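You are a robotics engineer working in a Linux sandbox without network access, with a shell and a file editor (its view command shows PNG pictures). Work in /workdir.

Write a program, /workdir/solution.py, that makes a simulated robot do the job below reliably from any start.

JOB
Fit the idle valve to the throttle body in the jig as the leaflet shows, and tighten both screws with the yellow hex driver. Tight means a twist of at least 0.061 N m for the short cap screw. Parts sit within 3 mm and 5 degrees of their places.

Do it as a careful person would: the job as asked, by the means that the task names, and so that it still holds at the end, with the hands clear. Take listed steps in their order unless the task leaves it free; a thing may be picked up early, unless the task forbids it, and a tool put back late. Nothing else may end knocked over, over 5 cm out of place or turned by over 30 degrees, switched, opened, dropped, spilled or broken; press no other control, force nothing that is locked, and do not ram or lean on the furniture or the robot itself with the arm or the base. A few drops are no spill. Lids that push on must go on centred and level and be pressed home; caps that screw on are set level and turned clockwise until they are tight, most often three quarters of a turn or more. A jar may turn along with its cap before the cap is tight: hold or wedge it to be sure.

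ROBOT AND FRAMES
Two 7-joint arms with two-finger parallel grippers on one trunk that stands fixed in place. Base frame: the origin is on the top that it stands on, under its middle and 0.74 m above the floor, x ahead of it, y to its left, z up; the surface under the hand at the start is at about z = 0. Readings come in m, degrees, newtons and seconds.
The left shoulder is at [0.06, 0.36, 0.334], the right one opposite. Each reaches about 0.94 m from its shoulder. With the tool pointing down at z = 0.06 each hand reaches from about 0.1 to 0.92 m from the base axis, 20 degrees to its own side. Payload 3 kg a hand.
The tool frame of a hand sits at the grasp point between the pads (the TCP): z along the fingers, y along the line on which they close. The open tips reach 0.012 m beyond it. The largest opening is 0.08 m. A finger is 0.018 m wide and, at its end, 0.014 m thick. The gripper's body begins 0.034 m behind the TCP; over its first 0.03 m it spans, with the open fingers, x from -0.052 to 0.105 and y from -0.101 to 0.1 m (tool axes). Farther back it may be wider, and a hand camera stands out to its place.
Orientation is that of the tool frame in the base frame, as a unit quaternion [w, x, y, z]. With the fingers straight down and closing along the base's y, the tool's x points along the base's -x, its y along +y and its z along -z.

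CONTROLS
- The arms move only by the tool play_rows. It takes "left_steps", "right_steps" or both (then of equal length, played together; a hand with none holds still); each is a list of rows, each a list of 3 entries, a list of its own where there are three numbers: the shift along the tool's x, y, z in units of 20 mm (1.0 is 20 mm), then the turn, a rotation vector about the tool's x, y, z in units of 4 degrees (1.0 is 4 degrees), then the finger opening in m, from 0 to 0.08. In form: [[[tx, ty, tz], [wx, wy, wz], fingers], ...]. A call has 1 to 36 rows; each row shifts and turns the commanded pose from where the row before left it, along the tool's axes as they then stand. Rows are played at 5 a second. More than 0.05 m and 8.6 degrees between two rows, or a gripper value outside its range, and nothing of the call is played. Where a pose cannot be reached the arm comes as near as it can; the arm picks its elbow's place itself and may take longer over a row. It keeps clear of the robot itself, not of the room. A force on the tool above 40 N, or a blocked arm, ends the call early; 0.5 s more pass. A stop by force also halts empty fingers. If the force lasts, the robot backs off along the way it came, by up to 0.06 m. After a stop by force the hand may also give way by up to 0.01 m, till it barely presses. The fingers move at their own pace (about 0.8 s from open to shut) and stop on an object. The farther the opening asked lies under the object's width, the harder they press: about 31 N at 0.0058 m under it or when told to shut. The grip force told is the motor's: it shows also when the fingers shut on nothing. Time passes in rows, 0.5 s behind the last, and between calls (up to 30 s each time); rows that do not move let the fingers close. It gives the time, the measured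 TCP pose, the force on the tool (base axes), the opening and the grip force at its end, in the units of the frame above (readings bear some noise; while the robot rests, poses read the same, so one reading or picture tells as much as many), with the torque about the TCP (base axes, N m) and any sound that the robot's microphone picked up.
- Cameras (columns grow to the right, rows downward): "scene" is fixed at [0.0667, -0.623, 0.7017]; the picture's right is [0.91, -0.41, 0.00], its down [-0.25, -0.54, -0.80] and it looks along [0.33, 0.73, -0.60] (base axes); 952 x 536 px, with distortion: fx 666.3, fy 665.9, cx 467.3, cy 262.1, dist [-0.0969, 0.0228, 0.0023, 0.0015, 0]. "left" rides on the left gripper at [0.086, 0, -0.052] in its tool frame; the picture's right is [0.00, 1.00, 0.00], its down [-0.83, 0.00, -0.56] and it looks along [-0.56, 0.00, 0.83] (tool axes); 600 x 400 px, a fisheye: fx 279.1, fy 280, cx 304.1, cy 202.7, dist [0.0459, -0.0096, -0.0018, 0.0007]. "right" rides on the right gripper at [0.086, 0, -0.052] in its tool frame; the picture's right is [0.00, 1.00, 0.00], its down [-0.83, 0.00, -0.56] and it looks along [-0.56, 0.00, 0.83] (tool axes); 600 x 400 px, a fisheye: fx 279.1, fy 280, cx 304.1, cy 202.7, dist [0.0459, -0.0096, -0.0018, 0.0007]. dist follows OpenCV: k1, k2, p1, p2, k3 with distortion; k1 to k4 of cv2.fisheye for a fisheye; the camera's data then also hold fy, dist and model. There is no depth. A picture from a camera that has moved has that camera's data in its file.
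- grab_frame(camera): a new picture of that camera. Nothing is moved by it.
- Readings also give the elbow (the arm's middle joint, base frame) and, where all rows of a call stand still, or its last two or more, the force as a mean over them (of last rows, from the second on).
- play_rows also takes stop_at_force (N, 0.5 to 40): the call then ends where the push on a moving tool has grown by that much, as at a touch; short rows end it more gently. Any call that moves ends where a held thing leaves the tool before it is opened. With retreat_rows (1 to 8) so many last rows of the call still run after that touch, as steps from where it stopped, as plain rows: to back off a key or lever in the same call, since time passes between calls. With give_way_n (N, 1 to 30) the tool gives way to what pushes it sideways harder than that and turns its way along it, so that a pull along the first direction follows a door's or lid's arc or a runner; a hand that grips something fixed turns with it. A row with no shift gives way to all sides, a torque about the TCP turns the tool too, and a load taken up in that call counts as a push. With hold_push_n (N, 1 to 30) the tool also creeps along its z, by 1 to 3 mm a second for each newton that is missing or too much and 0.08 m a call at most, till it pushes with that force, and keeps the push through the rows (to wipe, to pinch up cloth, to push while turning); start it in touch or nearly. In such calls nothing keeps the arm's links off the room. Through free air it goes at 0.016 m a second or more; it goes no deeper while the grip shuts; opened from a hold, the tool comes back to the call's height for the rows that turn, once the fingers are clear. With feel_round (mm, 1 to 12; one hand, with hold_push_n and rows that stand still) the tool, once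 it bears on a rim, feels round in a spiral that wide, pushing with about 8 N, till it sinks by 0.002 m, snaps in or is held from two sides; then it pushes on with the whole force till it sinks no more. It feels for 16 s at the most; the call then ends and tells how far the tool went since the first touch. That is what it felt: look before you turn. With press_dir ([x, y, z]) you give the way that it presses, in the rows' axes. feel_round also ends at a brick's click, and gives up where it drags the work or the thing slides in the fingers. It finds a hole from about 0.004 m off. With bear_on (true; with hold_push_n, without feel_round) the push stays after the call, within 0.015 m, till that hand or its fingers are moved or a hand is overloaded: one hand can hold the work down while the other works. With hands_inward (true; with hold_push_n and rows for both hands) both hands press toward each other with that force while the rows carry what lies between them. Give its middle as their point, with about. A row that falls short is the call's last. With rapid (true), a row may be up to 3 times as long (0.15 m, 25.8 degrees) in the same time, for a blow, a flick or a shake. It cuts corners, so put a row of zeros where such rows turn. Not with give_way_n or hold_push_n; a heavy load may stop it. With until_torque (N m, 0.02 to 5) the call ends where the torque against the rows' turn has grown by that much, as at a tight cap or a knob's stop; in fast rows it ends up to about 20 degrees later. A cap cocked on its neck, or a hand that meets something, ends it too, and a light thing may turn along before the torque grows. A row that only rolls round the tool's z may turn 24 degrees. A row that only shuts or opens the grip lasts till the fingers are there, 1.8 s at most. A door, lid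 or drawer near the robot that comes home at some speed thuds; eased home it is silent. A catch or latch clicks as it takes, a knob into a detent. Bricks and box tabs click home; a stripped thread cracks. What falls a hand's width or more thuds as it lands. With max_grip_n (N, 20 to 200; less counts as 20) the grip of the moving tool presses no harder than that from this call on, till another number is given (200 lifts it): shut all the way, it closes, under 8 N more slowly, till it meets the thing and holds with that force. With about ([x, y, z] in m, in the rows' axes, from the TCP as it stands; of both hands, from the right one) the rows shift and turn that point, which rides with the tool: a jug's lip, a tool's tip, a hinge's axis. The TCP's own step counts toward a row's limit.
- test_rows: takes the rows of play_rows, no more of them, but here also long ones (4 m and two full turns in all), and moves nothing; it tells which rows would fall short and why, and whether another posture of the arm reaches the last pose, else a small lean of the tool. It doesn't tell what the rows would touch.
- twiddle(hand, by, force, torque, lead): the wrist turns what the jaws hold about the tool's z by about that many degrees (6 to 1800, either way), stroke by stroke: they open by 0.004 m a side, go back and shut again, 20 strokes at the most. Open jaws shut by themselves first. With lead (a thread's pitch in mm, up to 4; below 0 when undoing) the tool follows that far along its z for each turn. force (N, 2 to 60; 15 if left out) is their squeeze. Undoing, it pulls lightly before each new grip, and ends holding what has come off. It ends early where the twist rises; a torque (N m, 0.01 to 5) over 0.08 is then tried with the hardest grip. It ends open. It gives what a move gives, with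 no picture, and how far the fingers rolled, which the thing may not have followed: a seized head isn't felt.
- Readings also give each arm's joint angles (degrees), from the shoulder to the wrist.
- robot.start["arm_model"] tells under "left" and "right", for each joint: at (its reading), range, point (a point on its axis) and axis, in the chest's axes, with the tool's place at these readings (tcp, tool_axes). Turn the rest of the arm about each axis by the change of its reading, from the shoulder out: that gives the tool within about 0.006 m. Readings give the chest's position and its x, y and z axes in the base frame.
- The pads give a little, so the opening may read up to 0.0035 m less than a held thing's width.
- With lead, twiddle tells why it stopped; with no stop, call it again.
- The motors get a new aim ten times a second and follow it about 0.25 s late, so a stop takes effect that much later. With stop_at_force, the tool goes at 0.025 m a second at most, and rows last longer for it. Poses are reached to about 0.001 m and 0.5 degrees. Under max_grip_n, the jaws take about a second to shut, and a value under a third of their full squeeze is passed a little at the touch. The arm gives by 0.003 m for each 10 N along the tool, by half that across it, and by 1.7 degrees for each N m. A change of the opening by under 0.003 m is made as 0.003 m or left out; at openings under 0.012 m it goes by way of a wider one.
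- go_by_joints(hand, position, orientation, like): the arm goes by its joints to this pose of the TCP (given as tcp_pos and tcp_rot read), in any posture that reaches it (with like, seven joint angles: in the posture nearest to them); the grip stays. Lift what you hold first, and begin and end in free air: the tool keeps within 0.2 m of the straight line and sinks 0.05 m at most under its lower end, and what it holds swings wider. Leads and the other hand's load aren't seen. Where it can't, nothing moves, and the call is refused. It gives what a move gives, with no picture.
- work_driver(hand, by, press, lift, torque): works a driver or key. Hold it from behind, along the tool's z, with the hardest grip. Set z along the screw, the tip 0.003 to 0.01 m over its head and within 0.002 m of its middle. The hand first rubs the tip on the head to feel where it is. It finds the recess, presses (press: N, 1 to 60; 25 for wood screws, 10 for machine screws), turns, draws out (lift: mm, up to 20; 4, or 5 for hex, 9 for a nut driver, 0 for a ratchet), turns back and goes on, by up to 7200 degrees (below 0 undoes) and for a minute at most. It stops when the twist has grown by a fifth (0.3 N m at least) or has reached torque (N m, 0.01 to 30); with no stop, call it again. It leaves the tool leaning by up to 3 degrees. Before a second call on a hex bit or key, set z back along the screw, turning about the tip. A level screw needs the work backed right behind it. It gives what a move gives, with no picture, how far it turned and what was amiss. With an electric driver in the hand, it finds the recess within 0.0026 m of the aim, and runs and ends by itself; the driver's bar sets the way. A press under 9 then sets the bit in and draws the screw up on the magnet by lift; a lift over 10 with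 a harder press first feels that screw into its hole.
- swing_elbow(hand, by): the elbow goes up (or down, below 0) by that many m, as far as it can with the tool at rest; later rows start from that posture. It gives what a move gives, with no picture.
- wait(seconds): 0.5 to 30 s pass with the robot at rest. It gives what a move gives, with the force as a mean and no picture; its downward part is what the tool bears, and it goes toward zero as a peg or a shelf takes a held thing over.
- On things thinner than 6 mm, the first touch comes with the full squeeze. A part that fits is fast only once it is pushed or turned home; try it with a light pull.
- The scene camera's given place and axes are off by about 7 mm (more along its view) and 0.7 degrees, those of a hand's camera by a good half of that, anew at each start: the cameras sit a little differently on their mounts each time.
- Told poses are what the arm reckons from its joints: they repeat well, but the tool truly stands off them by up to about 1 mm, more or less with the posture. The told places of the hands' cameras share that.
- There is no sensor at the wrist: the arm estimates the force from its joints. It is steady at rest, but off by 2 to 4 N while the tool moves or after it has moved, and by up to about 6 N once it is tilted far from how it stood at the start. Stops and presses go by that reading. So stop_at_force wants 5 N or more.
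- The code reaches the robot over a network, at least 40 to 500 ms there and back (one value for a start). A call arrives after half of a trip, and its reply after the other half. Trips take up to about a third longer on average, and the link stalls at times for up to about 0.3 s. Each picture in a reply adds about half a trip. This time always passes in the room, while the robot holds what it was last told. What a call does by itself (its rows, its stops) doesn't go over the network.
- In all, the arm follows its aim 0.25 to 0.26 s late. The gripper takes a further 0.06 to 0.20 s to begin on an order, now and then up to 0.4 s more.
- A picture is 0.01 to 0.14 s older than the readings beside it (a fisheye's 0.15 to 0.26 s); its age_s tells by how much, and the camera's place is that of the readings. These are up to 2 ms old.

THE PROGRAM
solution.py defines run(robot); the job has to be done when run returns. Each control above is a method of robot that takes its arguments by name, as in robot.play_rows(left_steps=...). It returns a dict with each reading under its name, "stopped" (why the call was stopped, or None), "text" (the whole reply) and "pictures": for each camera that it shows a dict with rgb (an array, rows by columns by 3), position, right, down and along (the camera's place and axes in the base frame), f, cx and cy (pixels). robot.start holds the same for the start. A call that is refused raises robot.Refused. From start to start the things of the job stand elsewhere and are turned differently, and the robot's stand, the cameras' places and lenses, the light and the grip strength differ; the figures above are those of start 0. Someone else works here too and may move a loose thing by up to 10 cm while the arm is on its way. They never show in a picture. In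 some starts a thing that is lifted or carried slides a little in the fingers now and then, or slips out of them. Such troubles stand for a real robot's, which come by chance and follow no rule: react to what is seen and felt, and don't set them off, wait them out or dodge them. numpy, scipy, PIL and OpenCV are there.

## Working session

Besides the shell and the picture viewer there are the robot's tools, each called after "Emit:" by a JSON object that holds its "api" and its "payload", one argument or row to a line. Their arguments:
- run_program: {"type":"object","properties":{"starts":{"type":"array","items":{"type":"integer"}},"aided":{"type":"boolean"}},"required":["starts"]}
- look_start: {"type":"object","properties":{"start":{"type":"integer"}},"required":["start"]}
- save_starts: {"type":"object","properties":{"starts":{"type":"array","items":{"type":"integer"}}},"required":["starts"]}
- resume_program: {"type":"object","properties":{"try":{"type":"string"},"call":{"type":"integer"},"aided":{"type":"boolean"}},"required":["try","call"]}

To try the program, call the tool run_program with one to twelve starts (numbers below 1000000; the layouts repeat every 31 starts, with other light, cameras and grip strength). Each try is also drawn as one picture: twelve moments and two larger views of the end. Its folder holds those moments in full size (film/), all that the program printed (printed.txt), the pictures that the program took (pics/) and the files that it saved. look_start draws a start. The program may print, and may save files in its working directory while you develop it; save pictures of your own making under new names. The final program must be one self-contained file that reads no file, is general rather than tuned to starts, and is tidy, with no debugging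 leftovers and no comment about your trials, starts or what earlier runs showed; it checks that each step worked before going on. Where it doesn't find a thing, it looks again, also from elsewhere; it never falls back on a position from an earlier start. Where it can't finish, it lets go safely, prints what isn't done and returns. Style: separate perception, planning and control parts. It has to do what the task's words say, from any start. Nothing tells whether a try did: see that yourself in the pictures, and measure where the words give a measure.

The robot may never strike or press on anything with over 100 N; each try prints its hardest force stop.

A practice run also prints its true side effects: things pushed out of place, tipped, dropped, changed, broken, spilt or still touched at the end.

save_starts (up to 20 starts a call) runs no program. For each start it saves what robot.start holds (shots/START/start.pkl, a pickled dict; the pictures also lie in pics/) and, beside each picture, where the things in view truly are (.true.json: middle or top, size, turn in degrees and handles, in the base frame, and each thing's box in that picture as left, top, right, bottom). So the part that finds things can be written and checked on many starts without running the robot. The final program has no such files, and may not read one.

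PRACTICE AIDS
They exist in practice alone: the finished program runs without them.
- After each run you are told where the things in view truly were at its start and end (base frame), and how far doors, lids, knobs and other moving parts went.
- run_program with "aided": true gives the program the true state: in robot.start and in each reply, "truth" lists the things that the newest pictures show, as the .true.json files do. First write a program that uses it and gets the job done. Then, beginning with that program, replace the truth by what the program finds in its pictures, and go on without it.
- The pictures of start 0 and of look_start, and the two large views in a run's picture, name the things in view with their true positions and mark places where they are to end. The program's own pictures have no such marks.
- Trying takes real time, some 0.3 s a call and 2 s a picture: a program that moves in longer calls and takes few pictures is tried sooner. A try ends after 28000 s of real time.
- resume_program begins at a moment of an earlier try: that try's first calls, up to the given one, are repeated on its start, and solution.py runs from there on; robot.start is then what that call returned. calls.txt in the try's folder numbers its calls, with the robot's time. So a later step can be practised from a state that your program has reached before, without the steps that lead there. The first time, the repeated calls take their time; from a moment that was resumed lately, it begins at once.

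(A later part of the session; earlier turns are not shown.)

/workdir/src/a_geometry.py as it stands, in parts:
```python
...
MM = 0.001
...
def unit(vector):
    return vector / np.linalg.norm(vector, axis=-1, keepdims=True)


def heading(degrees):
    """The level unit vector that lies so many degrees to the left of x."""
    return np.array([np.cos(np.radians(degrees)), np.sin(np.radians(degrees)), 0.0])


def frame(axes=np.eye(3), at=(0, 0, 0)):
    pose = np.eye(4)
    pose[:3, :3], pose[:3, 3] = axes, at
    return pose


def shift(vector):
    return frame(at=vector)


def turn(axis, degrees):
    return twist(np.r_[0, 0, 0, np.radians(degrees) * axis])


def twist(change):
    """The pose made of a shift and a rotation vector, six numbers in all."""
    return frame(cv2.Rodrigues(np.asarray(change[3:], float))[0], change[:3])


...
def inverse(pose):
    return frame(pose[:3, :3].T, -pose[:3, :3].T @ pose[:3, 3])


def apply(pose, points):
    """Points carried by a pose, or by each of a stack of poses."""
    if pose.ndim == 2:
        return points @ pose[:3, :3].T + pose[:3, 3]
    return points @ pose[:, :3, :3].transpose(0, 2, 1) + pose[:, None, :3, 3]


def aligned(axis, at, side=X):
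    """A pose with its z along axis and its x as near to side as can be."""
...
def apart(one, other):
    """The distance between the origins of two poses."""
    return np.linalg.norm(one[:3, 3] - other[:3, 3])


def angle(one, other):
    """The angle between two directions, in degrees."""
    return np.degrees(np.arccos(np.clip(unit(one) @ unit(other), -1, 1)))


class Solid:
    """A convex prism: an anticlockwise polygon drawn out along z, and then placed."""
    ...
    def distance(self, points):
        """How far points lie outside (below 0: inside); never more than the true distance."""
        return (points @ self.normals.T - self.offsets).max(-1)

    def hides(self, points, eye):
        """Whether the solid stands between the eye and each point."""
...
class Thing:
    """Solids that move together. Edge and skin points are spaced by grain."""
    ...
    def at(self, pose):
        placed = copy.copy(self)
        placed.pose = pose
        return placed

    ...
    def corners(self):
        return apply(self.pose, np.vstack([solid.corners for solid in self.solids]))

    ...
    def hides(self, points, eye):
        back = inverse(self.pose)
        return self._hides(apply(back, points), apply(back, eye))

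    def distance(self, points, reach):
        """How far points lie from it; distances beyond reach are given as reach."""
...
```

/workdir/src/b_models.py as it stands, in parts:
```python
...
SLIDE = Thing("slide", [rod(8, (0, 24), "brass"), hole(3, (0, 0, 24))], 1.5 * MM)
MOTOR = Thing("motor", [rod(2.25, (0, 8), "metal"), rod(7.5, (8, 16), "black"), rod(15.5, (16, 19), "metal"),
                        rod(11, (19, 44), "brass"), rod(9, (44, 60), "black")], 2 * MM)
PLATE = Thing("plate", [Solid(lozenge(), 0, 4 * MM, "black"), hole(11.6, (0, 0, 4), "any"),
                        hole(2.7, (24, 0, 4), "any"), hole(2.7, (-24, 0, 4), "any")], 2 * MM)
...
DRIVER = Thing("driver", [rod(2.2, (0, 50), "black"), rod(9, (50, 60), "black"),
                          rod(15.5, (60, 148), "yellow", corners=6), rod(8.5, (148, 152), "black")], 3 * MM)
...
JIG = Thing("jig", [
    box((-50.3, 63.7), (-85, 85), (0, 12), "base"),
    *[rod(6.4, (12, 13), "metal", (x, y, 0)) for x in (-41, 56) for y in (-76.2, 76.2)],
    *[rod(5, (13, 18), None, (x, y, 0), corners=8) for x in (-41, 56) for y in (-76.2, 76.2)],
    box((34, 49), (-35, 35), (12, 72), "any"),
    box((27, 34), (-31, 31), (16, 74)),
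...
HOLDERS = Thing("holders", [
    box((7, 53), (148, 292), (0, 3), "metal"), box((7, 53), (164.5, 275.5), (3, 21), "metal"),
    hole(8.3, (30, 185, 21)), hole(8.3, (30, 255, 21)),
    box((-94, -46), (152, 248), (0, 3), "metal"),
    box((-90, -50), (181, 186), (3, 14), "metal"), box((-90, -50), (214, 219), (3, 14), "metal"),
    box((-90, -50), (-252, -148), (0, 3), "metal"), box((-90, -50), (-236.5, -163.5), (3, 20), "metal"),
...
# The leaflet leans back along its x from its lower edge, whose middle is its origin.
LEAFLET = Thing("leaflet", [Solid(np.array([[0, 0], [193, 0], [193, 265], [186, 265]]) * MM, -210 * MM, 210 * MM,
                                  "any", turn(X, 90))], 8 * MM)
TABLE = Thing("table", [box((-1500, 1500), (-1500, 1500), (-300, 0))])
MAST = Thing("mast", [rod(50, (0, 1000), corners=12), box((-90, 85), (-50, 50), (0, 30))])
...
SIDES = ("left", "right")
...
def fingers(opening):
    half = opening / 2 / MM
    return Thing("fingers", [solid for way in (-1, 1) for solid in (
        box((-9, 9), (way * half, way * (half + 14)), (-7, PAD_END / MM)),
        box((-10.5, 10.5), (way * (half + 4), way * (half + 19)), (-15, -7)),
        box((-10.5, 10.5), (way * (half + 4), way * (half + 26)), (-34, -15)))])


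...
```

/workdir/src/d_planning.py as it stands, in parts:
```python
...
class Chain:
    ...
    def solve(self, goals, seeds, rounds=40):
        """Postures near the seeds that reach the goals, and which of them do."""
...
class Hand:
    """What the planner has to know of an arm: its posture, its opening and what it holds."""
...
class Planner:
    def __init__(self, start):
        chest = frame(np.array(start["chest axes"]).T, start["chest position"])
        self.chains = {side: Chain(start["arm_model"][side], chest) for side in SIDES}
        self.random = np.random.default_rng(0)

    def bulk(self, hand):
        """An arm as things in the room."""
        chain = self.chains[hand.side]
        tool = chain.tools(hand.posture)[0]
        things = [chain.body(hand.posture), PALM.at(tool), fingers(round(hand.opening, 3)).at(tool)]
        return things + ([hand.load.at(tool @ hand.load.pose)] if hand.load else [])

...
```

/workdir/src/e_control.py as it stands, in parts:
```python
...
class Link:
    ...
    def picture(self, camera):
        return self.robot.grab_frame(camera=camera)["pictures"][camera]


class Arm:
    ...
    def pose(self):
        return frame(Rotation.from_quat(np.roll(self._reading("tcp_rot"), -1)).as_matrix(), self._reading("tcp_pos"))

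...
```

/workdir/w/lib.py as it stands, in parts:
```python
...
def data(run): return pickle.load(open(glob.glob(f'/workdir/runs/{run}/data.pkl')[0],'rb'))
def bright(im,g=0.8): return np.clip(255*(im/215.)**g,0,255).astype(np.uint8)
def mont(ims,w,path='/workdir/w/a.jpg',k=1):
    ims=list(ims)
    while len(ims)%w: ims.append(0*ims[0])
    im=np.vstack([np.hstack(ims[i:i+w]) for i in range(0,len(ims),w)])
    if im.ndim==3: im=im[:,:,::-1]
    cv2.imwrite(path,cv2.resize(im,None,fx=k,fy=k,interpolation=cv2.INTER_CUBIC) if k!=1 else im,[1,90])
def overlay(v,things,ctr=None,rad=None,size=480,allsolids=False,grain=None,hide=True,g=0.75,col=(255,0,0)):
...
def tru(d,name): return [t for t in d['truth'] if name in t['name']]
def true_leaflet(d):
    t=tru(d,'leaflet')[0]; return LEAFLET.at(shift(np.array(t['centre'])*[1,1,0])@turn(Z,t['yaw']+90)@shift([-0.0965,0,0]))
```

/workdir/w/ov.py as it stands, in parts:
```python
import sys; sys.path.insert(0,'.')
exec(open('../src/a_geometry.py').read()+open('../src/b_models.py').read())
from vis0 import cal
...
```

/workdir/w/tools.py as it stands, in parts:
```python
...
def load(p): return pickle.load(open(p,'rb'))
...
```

```bash
cd /workdir; python3 - <<'E'
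s=open('src/b_models.py').read()
a=s.index('LEAFLET = Thing'); b=s.index('TABLE = Thing')
s=s[:a]+'''LEAFLET = Thing("leaflet", [Solid(np.array(profile) * MM, -half * MM, half * MM, colour, turn(X, 90))
                            for profile, half, colour in (([(0, 0), (3, 0), (152, 265), (149, 265)], 210, "any"),
                                                          ([(1, 0), (193, 0), (153, 264), (150, 264)], 209, None))], 8 * MM)
'''+s[b:]
open('src/b_models.py','w').write(s)
E
cat > src/c_perception.py <<'E'
# ======================================================================================
# Perception
# ======================================================================================

def ramp(values, none, full):
    return np.clip((values - none) / (full - none), 0, 1)


def sample(image, pixels):
    flat = pixels.reshape(-1, pixels.shape[-2], 2).astype(np.float32)
    values = cv2.remap(image, flat, None, cv2.INTER_LINEAR, borderMode=cv2.BORDER_REPLICATE)
    return values.reshape(pixels.shape[:-1] + image.shape[2:])


class View:
    """A hand camera's picture, with its fisheye lens, its pose and what of the robot stands in its way."""

    def __init__(self, picture, side, mount=np.eye(4), screens=()):
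        axes = Rotation.from_matrix(np.column_stack([picture[name] for name in ("right", "down", "along")]))
        self.side, self.screens = side, list(screens)
        self.pose = frame(axes.as_matrix(), picture["position"]) @ mount
        self.focal, self.centre = np.array([picture["f"], picture["fy"]]), np.array([picture["cx"], picture["cy"]])
        self.bend = np.r_[picture["dist"][::-1], 1]
        self.image = cv2.GaussianBlur(np.asarray(picture["rgb"], np.float32), (0, 0), 0.6)

    @property
    def eye(self):
        return self.pose[:3, 3]

    def scale(self, point):
        """The size of a pixel at that point."""
        return np.linalg.norm(point - self.eye) / self.focal[0]

    def project(self, points):
        local = (points - self.eye) @ self.pose[:3, :3]
        aside = np.hypot(local[..., :1], local[..., 1:2]) + 1e-12
        slant = np.arctan2(aside, local[..., 2:])
        stretch = slant * np.polyval(self.bend, np.minimum(slant, 1.4) ** 2) / aside
        return self.centre + self.focal * local[..., :2] * stretch

    def ground(self, pixels, height=0.0):
        """Where the rays through these pixels come down to a height."""
        flat = (pixels - self.centre) / self.focal
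        slant = bent = np.linalg.norm(flat, axis=-1, keepdims=True) + 1e-12
        for _ in range(6):
            slant = bent / np.polyval(self.bend, slant ** 2)
        rays = np.concatenate([np.sin(slant) * flat / bent, np.cos(slant)], -1) @ self.pose[:3, :3].T
        return self.eye + rays * (height - self.eye[2]) / np.minimum(rays[..., 2:], -0.02)

    def frames(self, pixels):
        """Whether pixels lie in the useful part of the picture; the palm fills its lowest rows."""
        rows = pixels[..., 1]
        return (rows > 4) & (rows < 0.88 * len(self.image)) & (np.linalg.norm(pixels - self.centre, axis=-1) < 280)

    def sees(self, points, screens):
        seen = self.frames(self.project(points))
        for screen in self.screens + list(screens):
            seen[seen] = ~screen.hides(points[seen], self.eye)
        return seen

    def outline(self, thing, screens):
        """The points of a thing's outline that are in sight, in its frame, with their pixels and normals."""
        points, tangents = thing.outline(self.eye)
        seen = self.sees(apply(thing.pose, points), screens)
        points, tangents = points[seen], tangents[seen]
        pixels = self.project(apply(thing.pose, points))
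        along = self.project(apply(thing.pose, points + 0.1 * MM * tangents)) - pixels
        return points, pixels, unit(along[:, ::-1] * [-1, 1] + 1e-12)

    def edges(self, thing, screens, span):
        """For the points of its outline: the picture's best edge within span pixels, and how clear it is."""
        points, pixels, normals = self.outline(thing, screens)
        if not len(points):
            return points, normals, np.zeros(0), np.zeros(0)
        steps = np.arange(-span - 1, span + 1.01, 0.5)
        profiles = sample(self.image, pixels[:, None] + steps[:, None] * normals[:, None])
        slopes = np.linalg.norm(profiles[:, 3:] - profiles[:, :-3], axis=2)
        steps = (steps[3:] + steps[:-3]) / 2
        peaks = (slopes[:, 1:-1] >= slopes[:, :-2]) & (slopes[:, 1:-1] > slopes[:, 2:])
        clarity = peaks * slopes[:, 1:-1] / (slopes[:, 1:-1] + 25)
        best = (clarity * np.exp(-0.5 * (steps[1:-1] / span) ** 2)).argmax(1)
        rows = np.arange(len(best))
        before, peak, after = (slopes[rows, best + k] for k in range(3))
        offsets = steps[best + 1] + np.clip(0.25 * (after - before) / (2 * peak - before - after + 1e-6), -0.25, 0.25)
        return points, normals, (pixels * normals).sum(1) + offsets, clarity[rows, best] ** 2

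    @functools.cached_property
    def blueness(self):
        red, _, blue = cv2.split(cv2.GaussianBlur(self.image, (0, 0), 0.6))
        return (blue - red) / (blue + red + 20)


class Slack:
    """Leave for things or views to move, all by one twist in their own frames, by about so many mm and degrees."""

    def __init__(self, movers, millimetres, degrees):
        self.movers = movers
        self.spread = np.r_[np.ones(3) * millimetres * MM, np.ones(3) * np.radians(degrees)] + 1e-7
        self.total = np.zeros(6)


def adjust(views, things, screens, slacks, spans):
    """Move what has slack till the things' outlines lie on the edges in the pictures."""
    spreads = np.concatenate([slack.spread for slack in slacks])
    for span in spans:
        matches = [(view, thing, *view.edges(thing, [other for other in things + screens if other is not thing], span))
                   for view in views for thing in things]
        for _ in range(3):
            stiffness, pull = np.eye(len(spreads)), -np.concatenate([slack.total for slack in slacks]) / spreads
            for view, thing, points, normals, edges, weights in matches:
                points = apply(thing.pose, points)
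                across = (view.project(points + np.vstack([0 * X, X, Y, Z])[:, None] * 1e-5) * normals).sum(2)
                misses, gradients = edges - across[0], (across[1:] - across[0]).T / 1e-5
                jacobian = np.zeros((len(points), len(slacks), 6))
                for (k, slack), (mover, sign) in itertools.product(enumerate(slacks), ((thing, 1), (view, -1))):
                    if mover in slack.movers:
                        axes, levers = sign * mover.pose[:3, :3], points - mover.pose[:3, 3]
                        jacobian[:, k] = np.hstack([gradients @ axes, np.cross(levers, gradients) @ axes])
                jacobian = jacobian.reshape(len(points), len(spreads)) * spreads
                weighted = jacobian.T * 3 * weights / (1 + (misses / (0.3 * span)) ** 2)
                stiffness += weighted @ jacobian
                pull += weighted @ misses
            for slack, step in zip(slacks, (np.linalg.solve(stiffness, pull) * spreads).reshape(-1, 6)):
                slack.total += step
                for mover in slack.movers:
                    mover.pose = mover.pose @ twist(step)


def wobbles(views, millimetres=0.4):
    """Each view's pose is a little off, by the posture of its arm."""
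    return [Slack([view], millimetres, 0.08) for view in views]


def match_footprint(views, things, yaws):
    """The pose at which the footprint of things best fits what covers the blue table, and how well."""
    cell = 4 * MM
    xs, ys = np.arange(-0.1, 1.0, cell), np.arange(-0.9, 0.8, cell)
    spots = np.stack(np.meshgrid(xs, ys, [3 * MM], indexing="ij"), -1)[:, :, 0]
    covered = np.full(spots.shape[:2], np.nan, np.float32)
    for view in views:
        seen = view.sees(spots.reshape(-1, 3), []).reshape(covered.shape)
        cover = 2 * ramp(sample(view.blueness, view.project(spots)), 0.2, 0.08) - 1
        covered = np.fmin(covered, np.where(seen, cover, np.nan))
    covered = np.nan_to_num(covered).astype(np.float32)
    half = int(max(np.linalg.norm(thing.corners[:, :2], axis=1).max() for thing in things) / cell) + 5
    steps = np.arange(-half, half + 1) * cell
    stencil = np.stack(np.meshgrid(steps, steps, [1.5 * MM], indexing="ij"), -1).reshape(-1, 3)
    best = (-1, None)
    for yaw in yaws:
        distances = np.min([thing.at(turn(Z, yaw)).distance(stencil, 0.02) for thing in things], 0)
        inside, rim = (distances < 0) & (distances > -0.03), (distances > 0) & (distances < 0.02)
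        weights = (inside / inside.sum() - rim / rim.sum()).reshape(len(steps), -1).astype(np.float32) / 2
        scores = cv2.filter2D(covered, -1, weights, borderType=cv2.BORDER_CONSTANT)
        scores[(spots[..., 0] < 0.15) | (spots[..., 0] > 0.7) | (np.abs(spots[..., 1]) > 0.5)] = -1
        if scores.max() > best[0]:
            best = (scores.max(), shift(spots.reshape(-1, 3)[scores.argmax()] * [1, 1, 0]) @ turn(Z, yaw))
    return best
E
cat >> w/lib.py <<'E'
def runs(pat='02[4-9]'): return sorted(os.path.basename(os.path.dirname(f)) for f in glob.glob(f'/workdir/runs/{pat}*/data.pkl'))
def mkviews(d,mounts=None):
    P=Planner(d['start']); out=[]
    for p in d['pics']:
        o='left' if p['side']=='right' else 'right'
        scr=[fingers(round(p['gap'],3)).at(p['tool']),MAST]+[c.pedestal for c in P.chains.values()]+P.bulk(Hand(o,p['other'],0.08))
        v=View(p,p['side'],mounts[p['side']] if mounts else np.eye(4),scr); v.tag=p['tag']; out.append(v)
    return out
def p6(T): return np.r_[T[:3,3]*1000,np.degrees(Rotation.from_matrix(T[:3,:3]).as_rotvec())].round(2)
E
cd w; cat > tb.py <<'E'
from lib import *
for r in runs():
    d=data(r); V=mkviews(d); S=[v for v in V if v.tag=='survey']; t=time.time()
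    sc,B=match_footprint(S,[JIG,HOLDERS],range(-180,180,4)); sl,L=match_footprint(S,[LEAFLET],range(-44,45,2)); t1=time.time()
    fx=[JIG.at(B),HOLDERS.at(B)]; leaf=LEAFLET.at(L)
    ms={s:Slack([v for v in S if v.side==s],4,0.4) for s in SIDES}
    adjust(S,fx,[leaf],[Slack(fx,(5,5,0.3),(0,0,2))]+list(ms.values()),(7,5,3,2))
    adjust(S,[leaf],fx,[Slack([leaf],(20,20,0),(0,0,4))],(8,5,3,2))
    e1=p6(inverse(d['bench'])@fx[0].pose)
    V=mkviews(d,{s:twist(ms[s].total) for s in SIDES}); C=[v for v in V if v.tag in('survey','jig')]
    m2={s:Slack([v for v in C if v.side==s],4,0.4) for s in SIDES}; W=wobbles(C); bs=Slack(fx,(5,5,0.3),(0,0,2)); t2=time.time()
    adjust(C,fx,[leaf],[bs]+list(m2.values()),(8,5,3))
    adjust(C,fx,[leaf],[bs]+list(m2.values())+W,(2.5,2,1.5))
    M={s:twist(ms[s].total)@twist(m2[s].total) for s in SIDES}
    print(r,'%.2f %.2f'%(sc,sl),p6(inverse(d['bench'])@B)[[0,1,5]],e1[[0,1,5]],p6(inverse(d['bench'])@fx[0].pose)[[0,1,2,5]],'leaf',p6(inverse(true_leaflet(d).pose)@L)[[0,1,5]].round(),p6(inverse(true_leaflet(d).pose)@leaf.pose)[[0,1,5]].round(1),'t %.1f %.1f'%(t1-t,time.time()-t2))
    print('     ',p6(M['left']),p6(M['right']),'wob',(1000*np.array([w.total[:3] for w in W]).std(0)).round(2))
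    pickle.dump(dict(M=M,bench=fx[0].pose,leaf=leaf.pose),open(f'../runs/{r}/cal.pkl','wb'))
E
python3 tb.py
```

```text
024_start24 0.81 0.61 [-2.  1.  0.] [ 0.05 -0.15 -0.31] [-0.55  0.76 -0.13  0.04] leaf [4. 4. 0.] [ 3.2 -1.2 -0.5] t 1.5 0.9
      [-1.13  0.09  2.08 -0.07 -0.04 -0.18] [ 4.3  -4.25  0.27 -0.07 -0.38  0.36] wob [0.24 0.36 0.29]
024_start5 0.83 0.61 [0. 3. 0.] [ 0.11  1.46 -0.09] [ 0.06  0.79 -0.03  0.06] leaf [-4.  3.  1.] [ 1.8  0.4 -0.6] t 1.5 0.9
      [-1.28 -0.4  -4.3  -0.01  0.17  0.1 ] [ 1.53  2.45 -2.53  0.05 -0.24  0.14] wob [0.23 0.3  0.37]
025_start1 0.74 0.65 [-2.  1.  0.] [-1.27  1.95 -0.08] [0.24 0.98 0.18 0.06] leaf [2. 1. 0.] [ 1.1  0.  -0. ] t 1.5 0.9
      [ 0.41  0.49 11.71  0.05  0.38  0.21] [-3.06 -2.21  6.42 -0.02 -0.15 -0.05] wob [0.33 0.18 0.23]
025_start11 0.85 0.67 [ 4. -9.  0.] [ 1.91 -6.39 -0.1 ] [ 0.73 -5.29  0.   -0.39] leaf [ 7. -8. -1.] [ 5.9 -7.  -0.2] t 1.5 0.9
      [ 1.62 -3.4   5.25  0.07  0.34  0.47] [-1.32  1.96 -3.87  0.08  0.29  0.29] wob [0.24 0.33 0.35]
025_start19 0.67 0.55 [ 0. -1.  0.] [-1.05  0.22 -0.13] [-0.33 -0.01 -0.34  0.03] leaf [-1. -1.  0.] [ 1.3  0.2 -0.5] t 1.5 0.9
      [ 2.17 -0.32  3.28 -0.21 -0.19 -0.37] [-0.89 -1.    2.01 -0.09  0.7  -0.2 ] wob [0.39 0.29 0.27]
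025_start2 0.85 0.60 [0. 1. 0.] [ 0.57  2.34 -0.43] [-0.56  0.22 -0.34 -0.05] leaf [-2.  6.  0.] [ 4.4  2.3 -0.8] t 1.5 0.9
      [-2.84 -1.36 -0.51  0.13 -0.14  0.04] [-1.67 -0.42 -4.14 -0.15  0.04 -0.06] wob [0.27 0.33 0.25]
025_start21 0.75 0.54 [ 0. -1.  0.] [-1.1  -0.71  0.05] [0.12 0.45 0.07 0.01] leaf [ 0. -2.  0.] [ 1.6  2.5 -0.1] t 1.5 0.9
      [ 1.92 -0.85  3.51 -0.05  0.3  -0.31] [-0.79  4.94  4.99  0.01  0.45  0.05] wob [0.2  0.37 0.31]
025_start25 0.90 0.60 [ 0. -1.  0.] [-0.26 -1.25 -0.03] [ 0.4  -0.1  -0.06  0.04] leaf [-6.  4. -1.] [ 2.3 -1.5 -0.5] t 1.5 0.9
      [-0.    0.99  0.46 -0.16 -0.25  0.01] [ 2.06  1.16 -2.69 -0.11 -0.17  0.03] wob [0.31 0.11 0.27]
025_start26 0.81 0.55 [ 0. -1.  0.] [-0.31  0.98 -0.01] [-0.22 -0.25 -0.07  0.07] leaf [1. 2. 0.] [ 3.3  4.8 -0.6] t 1.5 0.9
      [ 0.89  1.45 -5.51 -0.06  0.62  0.18] [-0.7  -2.51 10.06 -0.01 -0.11 -0.08] wob [0.32 0.15 0.3 ]
025_start28 0.89 0.64 [ 0. -3.  0.] [ 1.71 -1.25 -0.14] [ 0.19  1.15 -0.24  0.2 ] leaf [-0. -4.  1.] [ 4.8 -3.5 -0. ] t 1.6 0.9
      [ 3.08 -0.7   0.21 -0.21  0.2   0.1 ] [ 3.78 -0.64  0.18 -0.02 -0.04 -0.06] wob [0.38 0.25 0.24]
025_start3 0.86 0.53 [ 2. -1.  0.] [ 1.55 -0.68  0.  ] [ 0.61  0.95 -0.05  0.06] leaf [2. 3. 0.] [ 4.8 -2.8  0.1] t 1.5 0.9
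      [-1.96 -2.99  4.29 -0.37  0.33  0.02] [ 2.46  0.19  1.33  0.08  0.07 -0.05] wob [0.25 0.21 0.35]
025_start8 0.83 0.51 [-4. -1.  0.] [-1.35 -1.38 -0.01] [-0.27  0.39  0.1   0.06] leaf [-9. -1. -1.] [ 1.9 -3.2  0.2] t 1.5 0.9
      [ 1.7   0.34 -0.7  -0.82  0.14 -0.34] [ 1.27  1.08 -2.41  0.05 -0.17 -0.38] wob [0.4  0.25 0.25]
```

```bash
cd /workdir/w
cat >> lib.py <<'E'
def calibrated(r):
    d=data(r); c=pickle.load(open(f'/workdir/runs/{r}/cal.pkl','rb')); return d,mkviews(d,c['M']),[JIG.at(c['bench']),HOLDERS.at(c['bench']),LEAFLET.at(c['leaf'])]
E
python3 - <<'E'
from lib import *
d,V,F=calibrated('025_start11')
mont([overlay(V[k],F) for k in (0,2)],2)
for r in runs():
    d,V,F=calibrated(r); C=[v for v in V if v.tag in('survey','jig')]
    a,b=Slack([F[0]],(5,5,.3),(0,0,3)),Slack([F[1]],(5,5,.3),(0,0,3))
    ms=[Slack([v for v in C if v.side==s],4,0.4) for s in SIDES]
    adjust(C,F[:2],F[2:],[a,b]+ms,(8,5,3)); adjust(C,F[:2],F[2:],[a,b]+ms+wobbles(C),(2.5,2,1.5))
    print(r,p6(inverse(d['bench'])@F[0].pose)[[0,1,2,5]],p6(inverse(d['bench'])@F[1].pose)[[0,1,2,5]])
E
```

```text
024_start24 [-0.57  0.83 -0.29  0.06] [-0.6   1.01  0.05  0.05]
024_start5 [ 0.01  0.81 -0.14  0.06] [-0.08  0.93  0.23  0.06]
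025_start1 [0.23 0.98 0.14 0.08] [0.19 1.05 0.33 0.07]
025_start11 [-0.02 -1.21  0.04 -0.15] [-0.2  -1.02  0.12 -0.13]
025_start19 [-0.33  0.02 -0.52  0.02] [-0.35  0.17 -0.4   0.03]
025_start2 [-0.41 -0.14 -0.57 -0.08] [-0.59 -0.   -0.34 -0.06]
025_start21 [0.11 0.45 0.03 0.03] [0.05 0.52 0.13 0.01]
025_start25 [ 0.42 -0.08 -0.16  0.01] [0.35 0.06 0.06 0.03]
025_start26 [-0.22 -0.24 -0.13  0.06] [-0.24 -0.18 -0.03  0.07]
025_start28 [ 0.16  1.2  -0.45  0.16] [ 0.01  1.38 -0.12  0.19]
025_start3 [ 0.66  1.   -0.18  0.08] [0.7  1.16 0.09 0.06]
025_start8 [-0.27  0.4   0.06  0.07] [-0.33  0.59  0.3   0.06]
```

View /workdir/w/a.jpg

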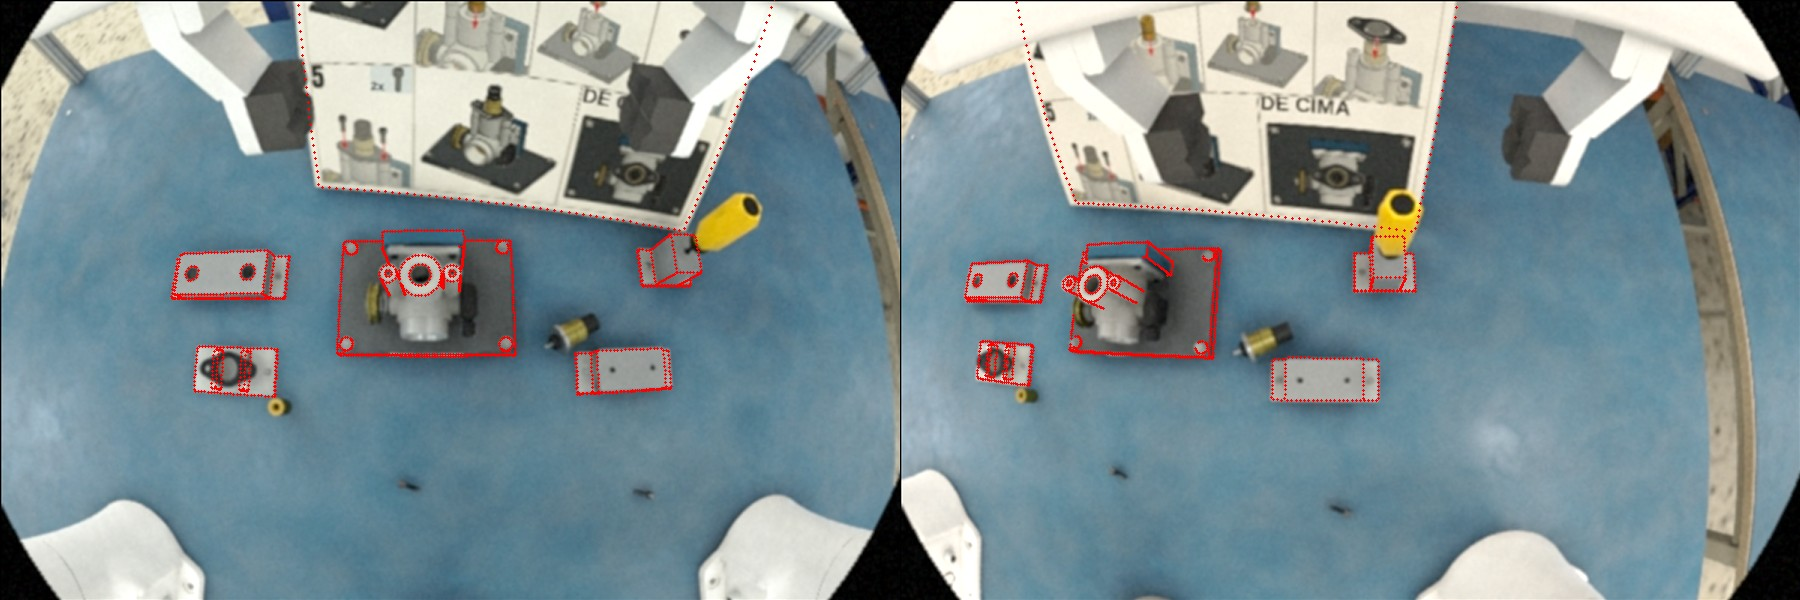

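```bash
cd /workdir; cat >> src/c_perception.py <<'E'


def calibrate(views, fixtures, screens, spans):
    """Fit the fixtures and the two cameras' mounts together. Gives the change of each mount."""
    mounts = {side: Slack([view for view in views if view.side == side], (5, 5, 8), 0.5) for side in SIDES}
    slacks = [Slack(fixtures, (10, 10, 0.3), (0, 0, 3)), *mounts.values()]
    adjust(views, fixtures, screens, slacks, spans)
    adjust(views, fixtures, screens, slacks + wobbles(views), (2.5, 2, 1.5))
    return {side: twist(slack.total) for side, slack in mounts.items()}
E
cd w; cat > tb.py <<'E'
from lib import *
rng=np.random.default_rng(1)
def do(d,M):
    V=mkviews(d,M); S=[v for v in V if v.tag=='survey']
    sc,B=match_footprint(S,[JIG,HOLDERS],range(-40,41,4)); sl,L=match_footprint(S,[LEAFLET],range(-44,45,2))
    fx=[JIG.at(B),HOLDERS.at(B)]; leaf=LEAFLET.at(L)
    m=calibrate(S,fx,[leaf],(10,8,6,4,3)); M={s:M[s]@m[s] for s in SIDES}
    V=mkviews(d,M); C=[v for v in V if v.tag in('survey','jig')]
    m=calibrate(C,fx,[leaf],SP); M={s:M[s]@m[s] for s in SIDES}
    adjust(C[:4],[leaf],fx,[Slack([leaf],(20,20,0),(0,0,4))],(8,5,3,2))
    return M,fx[0].pose,leaf.pose
SP=(16,14,12,10,8,6,5,4,3)
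for r in runs():
    d=data(r); t=time.time(); M,B,L=do(d,{s:np.eye(4) for s in SIDES})
    pickle.dump(dict(M=M,bench=B,leaf=L),open(f'../runs/{r}/cal.pkl','wb'))
    print(r,p6(inverse(d['bench'])@B)[[0,1,2,5]],p6(inverse(true_leaflet(d).pose)@L)[[0,1,5]].round(1),'t %.1f'%(time.time()-t),end=' | ')
    for k in range(3):
        e=np.r_[rng.normal(0,1,3)*[6,6,9]*MM,rng.normal(0,.01,3)]
        M2,B2,_=do(d,{s:M[s]@twist(e*rng.uniform(.6,1.2,6)) for s in SIDES}); print('%.1f(%.0f)'%(max(apart(M[s],M2[s]) for s in SIDES)*1000,np.linalg.norm(e[:2])*1000),end=' ')
    print()
E
python3 tb.py
```

```text
024_start24 [-0.55  0.77 -0.15  0.05] [ 1.8  0.4 -0.2] t 3.9 | 0.0(5) 0.0(5) 0.0(5) 
024_start5 [ 0.06  0.79 -0.02  0.06] [ 1.2  1.7 -0.1] t 3.7 | 0.0(6) 0.0(5) 0.1(6) 
025_start1 [0.24 0.98 0.14 0.06] [ 2.7 -0.3  0.1] t 3.8 | 8.0(14) 0.1(10) 0.0(3) 
025_start11 [-0.17 -0.18 -0.05 -0.01] [ 2.8 -1.1 -0.1] t 3.7 | 0.0(5) 0.1(8) 7.8(10) 
025_start19 [-0.32 -0.01 -0.35  0.03] [ 2.1  0.1 -0.4] t 3.8 | 0.0(4) 0.0(3) 0.0(3) 
025_start2 [-0.39 -0.16 -0.33 -0.06] [ 2.7  1.2 -0.4] t 4.0 | 0.0(0) 0.1(6) 0.0(6) 
025_start21 [0.12 0.45 0.04 0.01] [ 2.6  2.8 -0.2] t 3.9 | 0.1(8) 14.8(17) 0.0(5) 
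025_start25 [ 0.41 -0.1  -0.04  0.04] [ 3.  -0.4 -0.5] t 3.9 | 0.1(11) 0.0(5) 12.5(15) 
025_start26 [-0.22 -0.24 -0.07  0.07] [ 2.8  2.9 -0.4] t 4.0 | 0.0(4) 0.0(3) 0.0(5) 
025_start28 [ 0.18  1.16 -0.24  0.21] [2.2 0.1 0.3] t 4.2 | 0.0(7) 0.0(1) 0.1(5) 
025_start3 [ 0.61  0.95 -0.06  0.06] [ 3.8 -1.1  0.1] t 3.7 | 0.0(8) 0.1(10) 0.1(11) 
025_start8 [-0.26  0.36  0.1   0.06] [ 3.2 -1.2  0.3] t 3.6 | 0.0(7) 0.0(3) 0.0(5) 
```

```bash
cd /workdir/w; cat > ts.py <<'E'
from lib import *
ims=[]
for r in ('024_start24','025_start3'):
    d,V,F=calibrated(r)
    for nm,th,h in (('slide',SLIDE,.012),('motor',MOTOR,.03),('plate',PLATE,.002),('driver',DRIVER,.076)):
        t=tru(d,nm)[0]; vs=[v for v in V if nm in v.tag]
        p=th.at(shift(np.array(t['centre'])-h*Z)@turn(Z,t['yaw']))
        adjust(vs,[p],F,[Slack([p],(2,2,.3),(0,0,3))]+wobbles(vs),(3,2,1.5))
        print(r,nm,(p.middle-t['centre'])*1000)
        for v in vs[:2 if nm=='driver' else 1]: ims.append(overlay(v,[p],p.middle,{'slide':.02,'motor':.035,'plate':.04,'driver':.095}[nm],400,grain=1.5*MM))
mont(ims,5)
E
python3 ts.py
```

```text
024_start24 slide [-0.873  0.495  0.169]
024_start24 motor [ 0.226  0.289 -0.023]
024_start24 plate [-0.704  0.279  0.003]
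024_start24 driver [-0.144  0.846  0.061]
025_start3 slide [0.629 0.62  0.105]
025_start3 motor [0.165 1.102 0.226]
025_start3 plate [ 0.074  1.329 -0.155]
025_start3 driver [0.739 0.035 0.248]
```

View /workdir/w/a.jpg

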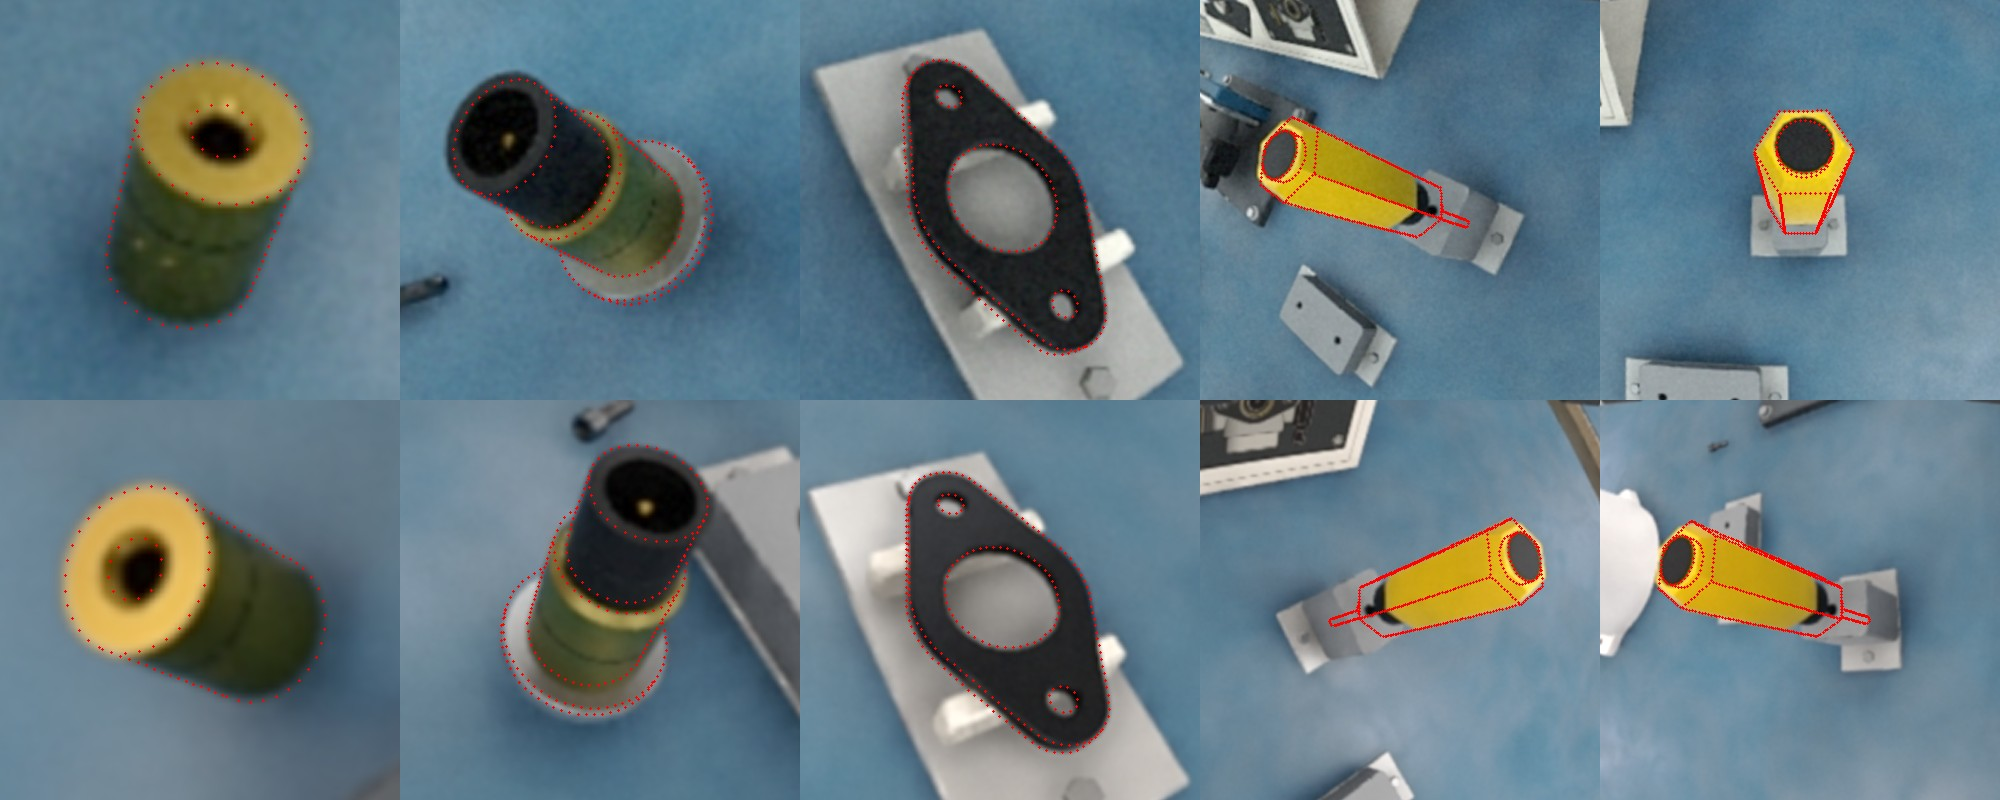

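```bash
cd /workdir/w; cat > ts.py <<'E'
from lib import *
def profile(v,p,z0,z1,half,res):
    ax=p.pose[:3,2]; side=unit(np.cross(ax,v.eye-p.middle))
    zs=np.arange(z0,z1,res); ys=np.arange(-half,half,res)
    P=p.pose[:3,3]+zs[None,:,None]*MM*ax+ys[:,None,None]*MM*side
    im=np.ascontiguousarray(bright(sample(v.image,v.project(P)),0.65))
    for z in range(int(z0)+(-int(z0))%5,int(z1),5):
        c=int((z-z0)/res); cv2.line(im,(c,0),(c,14 if z%10==0 else 7),(255,0,0),1)
        if z%10==0: cv2.putText(im,str(z),(c-8,26),0,0.4,(255,0,0),1)
    print('view angle to axis',angle(v.eye-p.middle,ax).round())
    return im
ims=[]
for r in runs():
    t=tru(data(r),'motor')[0]; print(r,t['tilt'],t['centre'][2],end='; ')
for r in ('024_start5','025_start11'):
    d,V,F=calibrated(r); t=tru(d,'motor')[0]; vs=[v for v in V if 'motor' in v.tag]; best=None
    for yaw in range(0,360,10):
        ax=heading(yaw)*np.sin(np.radians(t['tilt']))+Z*np.cos(np.radians(t['tilt']))
        p=MOTOR.at(aligned(ax,np.array(t['centre'])-0.03*ax,Z))
        sc=sum(v.edges(p,[],2)[3].sum() for v in vs)
        if best is None or sc>best[0]: best=(sc,p)
    p=best[1]; adjust(vs,[p],F,[Slack([p],2,(5,2,0))]+wobbles(vs),(5,3,2,1.5)); print(p.middle,angle(p.pose[:3,2],Z))
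    ims+=[overlay(v,[p],p.middle,.036,480,grain=1*MM) for v in vs]
a=np.hstack(ims); ims=[]
for r in ('025_start3','025_start2'):
    d,V,F=calibrated(r); t=tru(d,'driver')[0]; p=DRIVER.at(shift(np.array(t['centre'])-.076*Z))
    vs=sorted([v for v in V if v.sees(np.array([p.middle,p.middle+.07*Z]),F[:1]).all()],key=lambda v:-np.sin(np.radians(angle(v.eye-p.middle,Z)))**3/v.scale(p.middle))
    ims.append(np.hstack([profile(v,p,30,158,20,128/960) for v in vs[:2]]))
mont([np.vstack([a]+[i[:,:1920] for i in ims])],1)
E
python3 ts.py
```

```text
024_start24 0 0.03; 024_start5 99 0.013; 025_start1 99 0.013; 025_start11 99 0.013; 025_start19 0 0.03; 025_start2 0 0.03; 025_start21 0 0.03; 025_start25 0 0.03; 025_start26 0 0.03; 025_start28 0 0.03; 025_start3 0 0.03; 025_start8 0 0.03; [0.234 0.062 0.015] 95.67549841485555
[ 0.327 -0.114  0.013] 101.72726357673079
view angle to axis 87.0
view angle to axis 69.0
view angle to axis 69.0
view angle to axis 66.0
```

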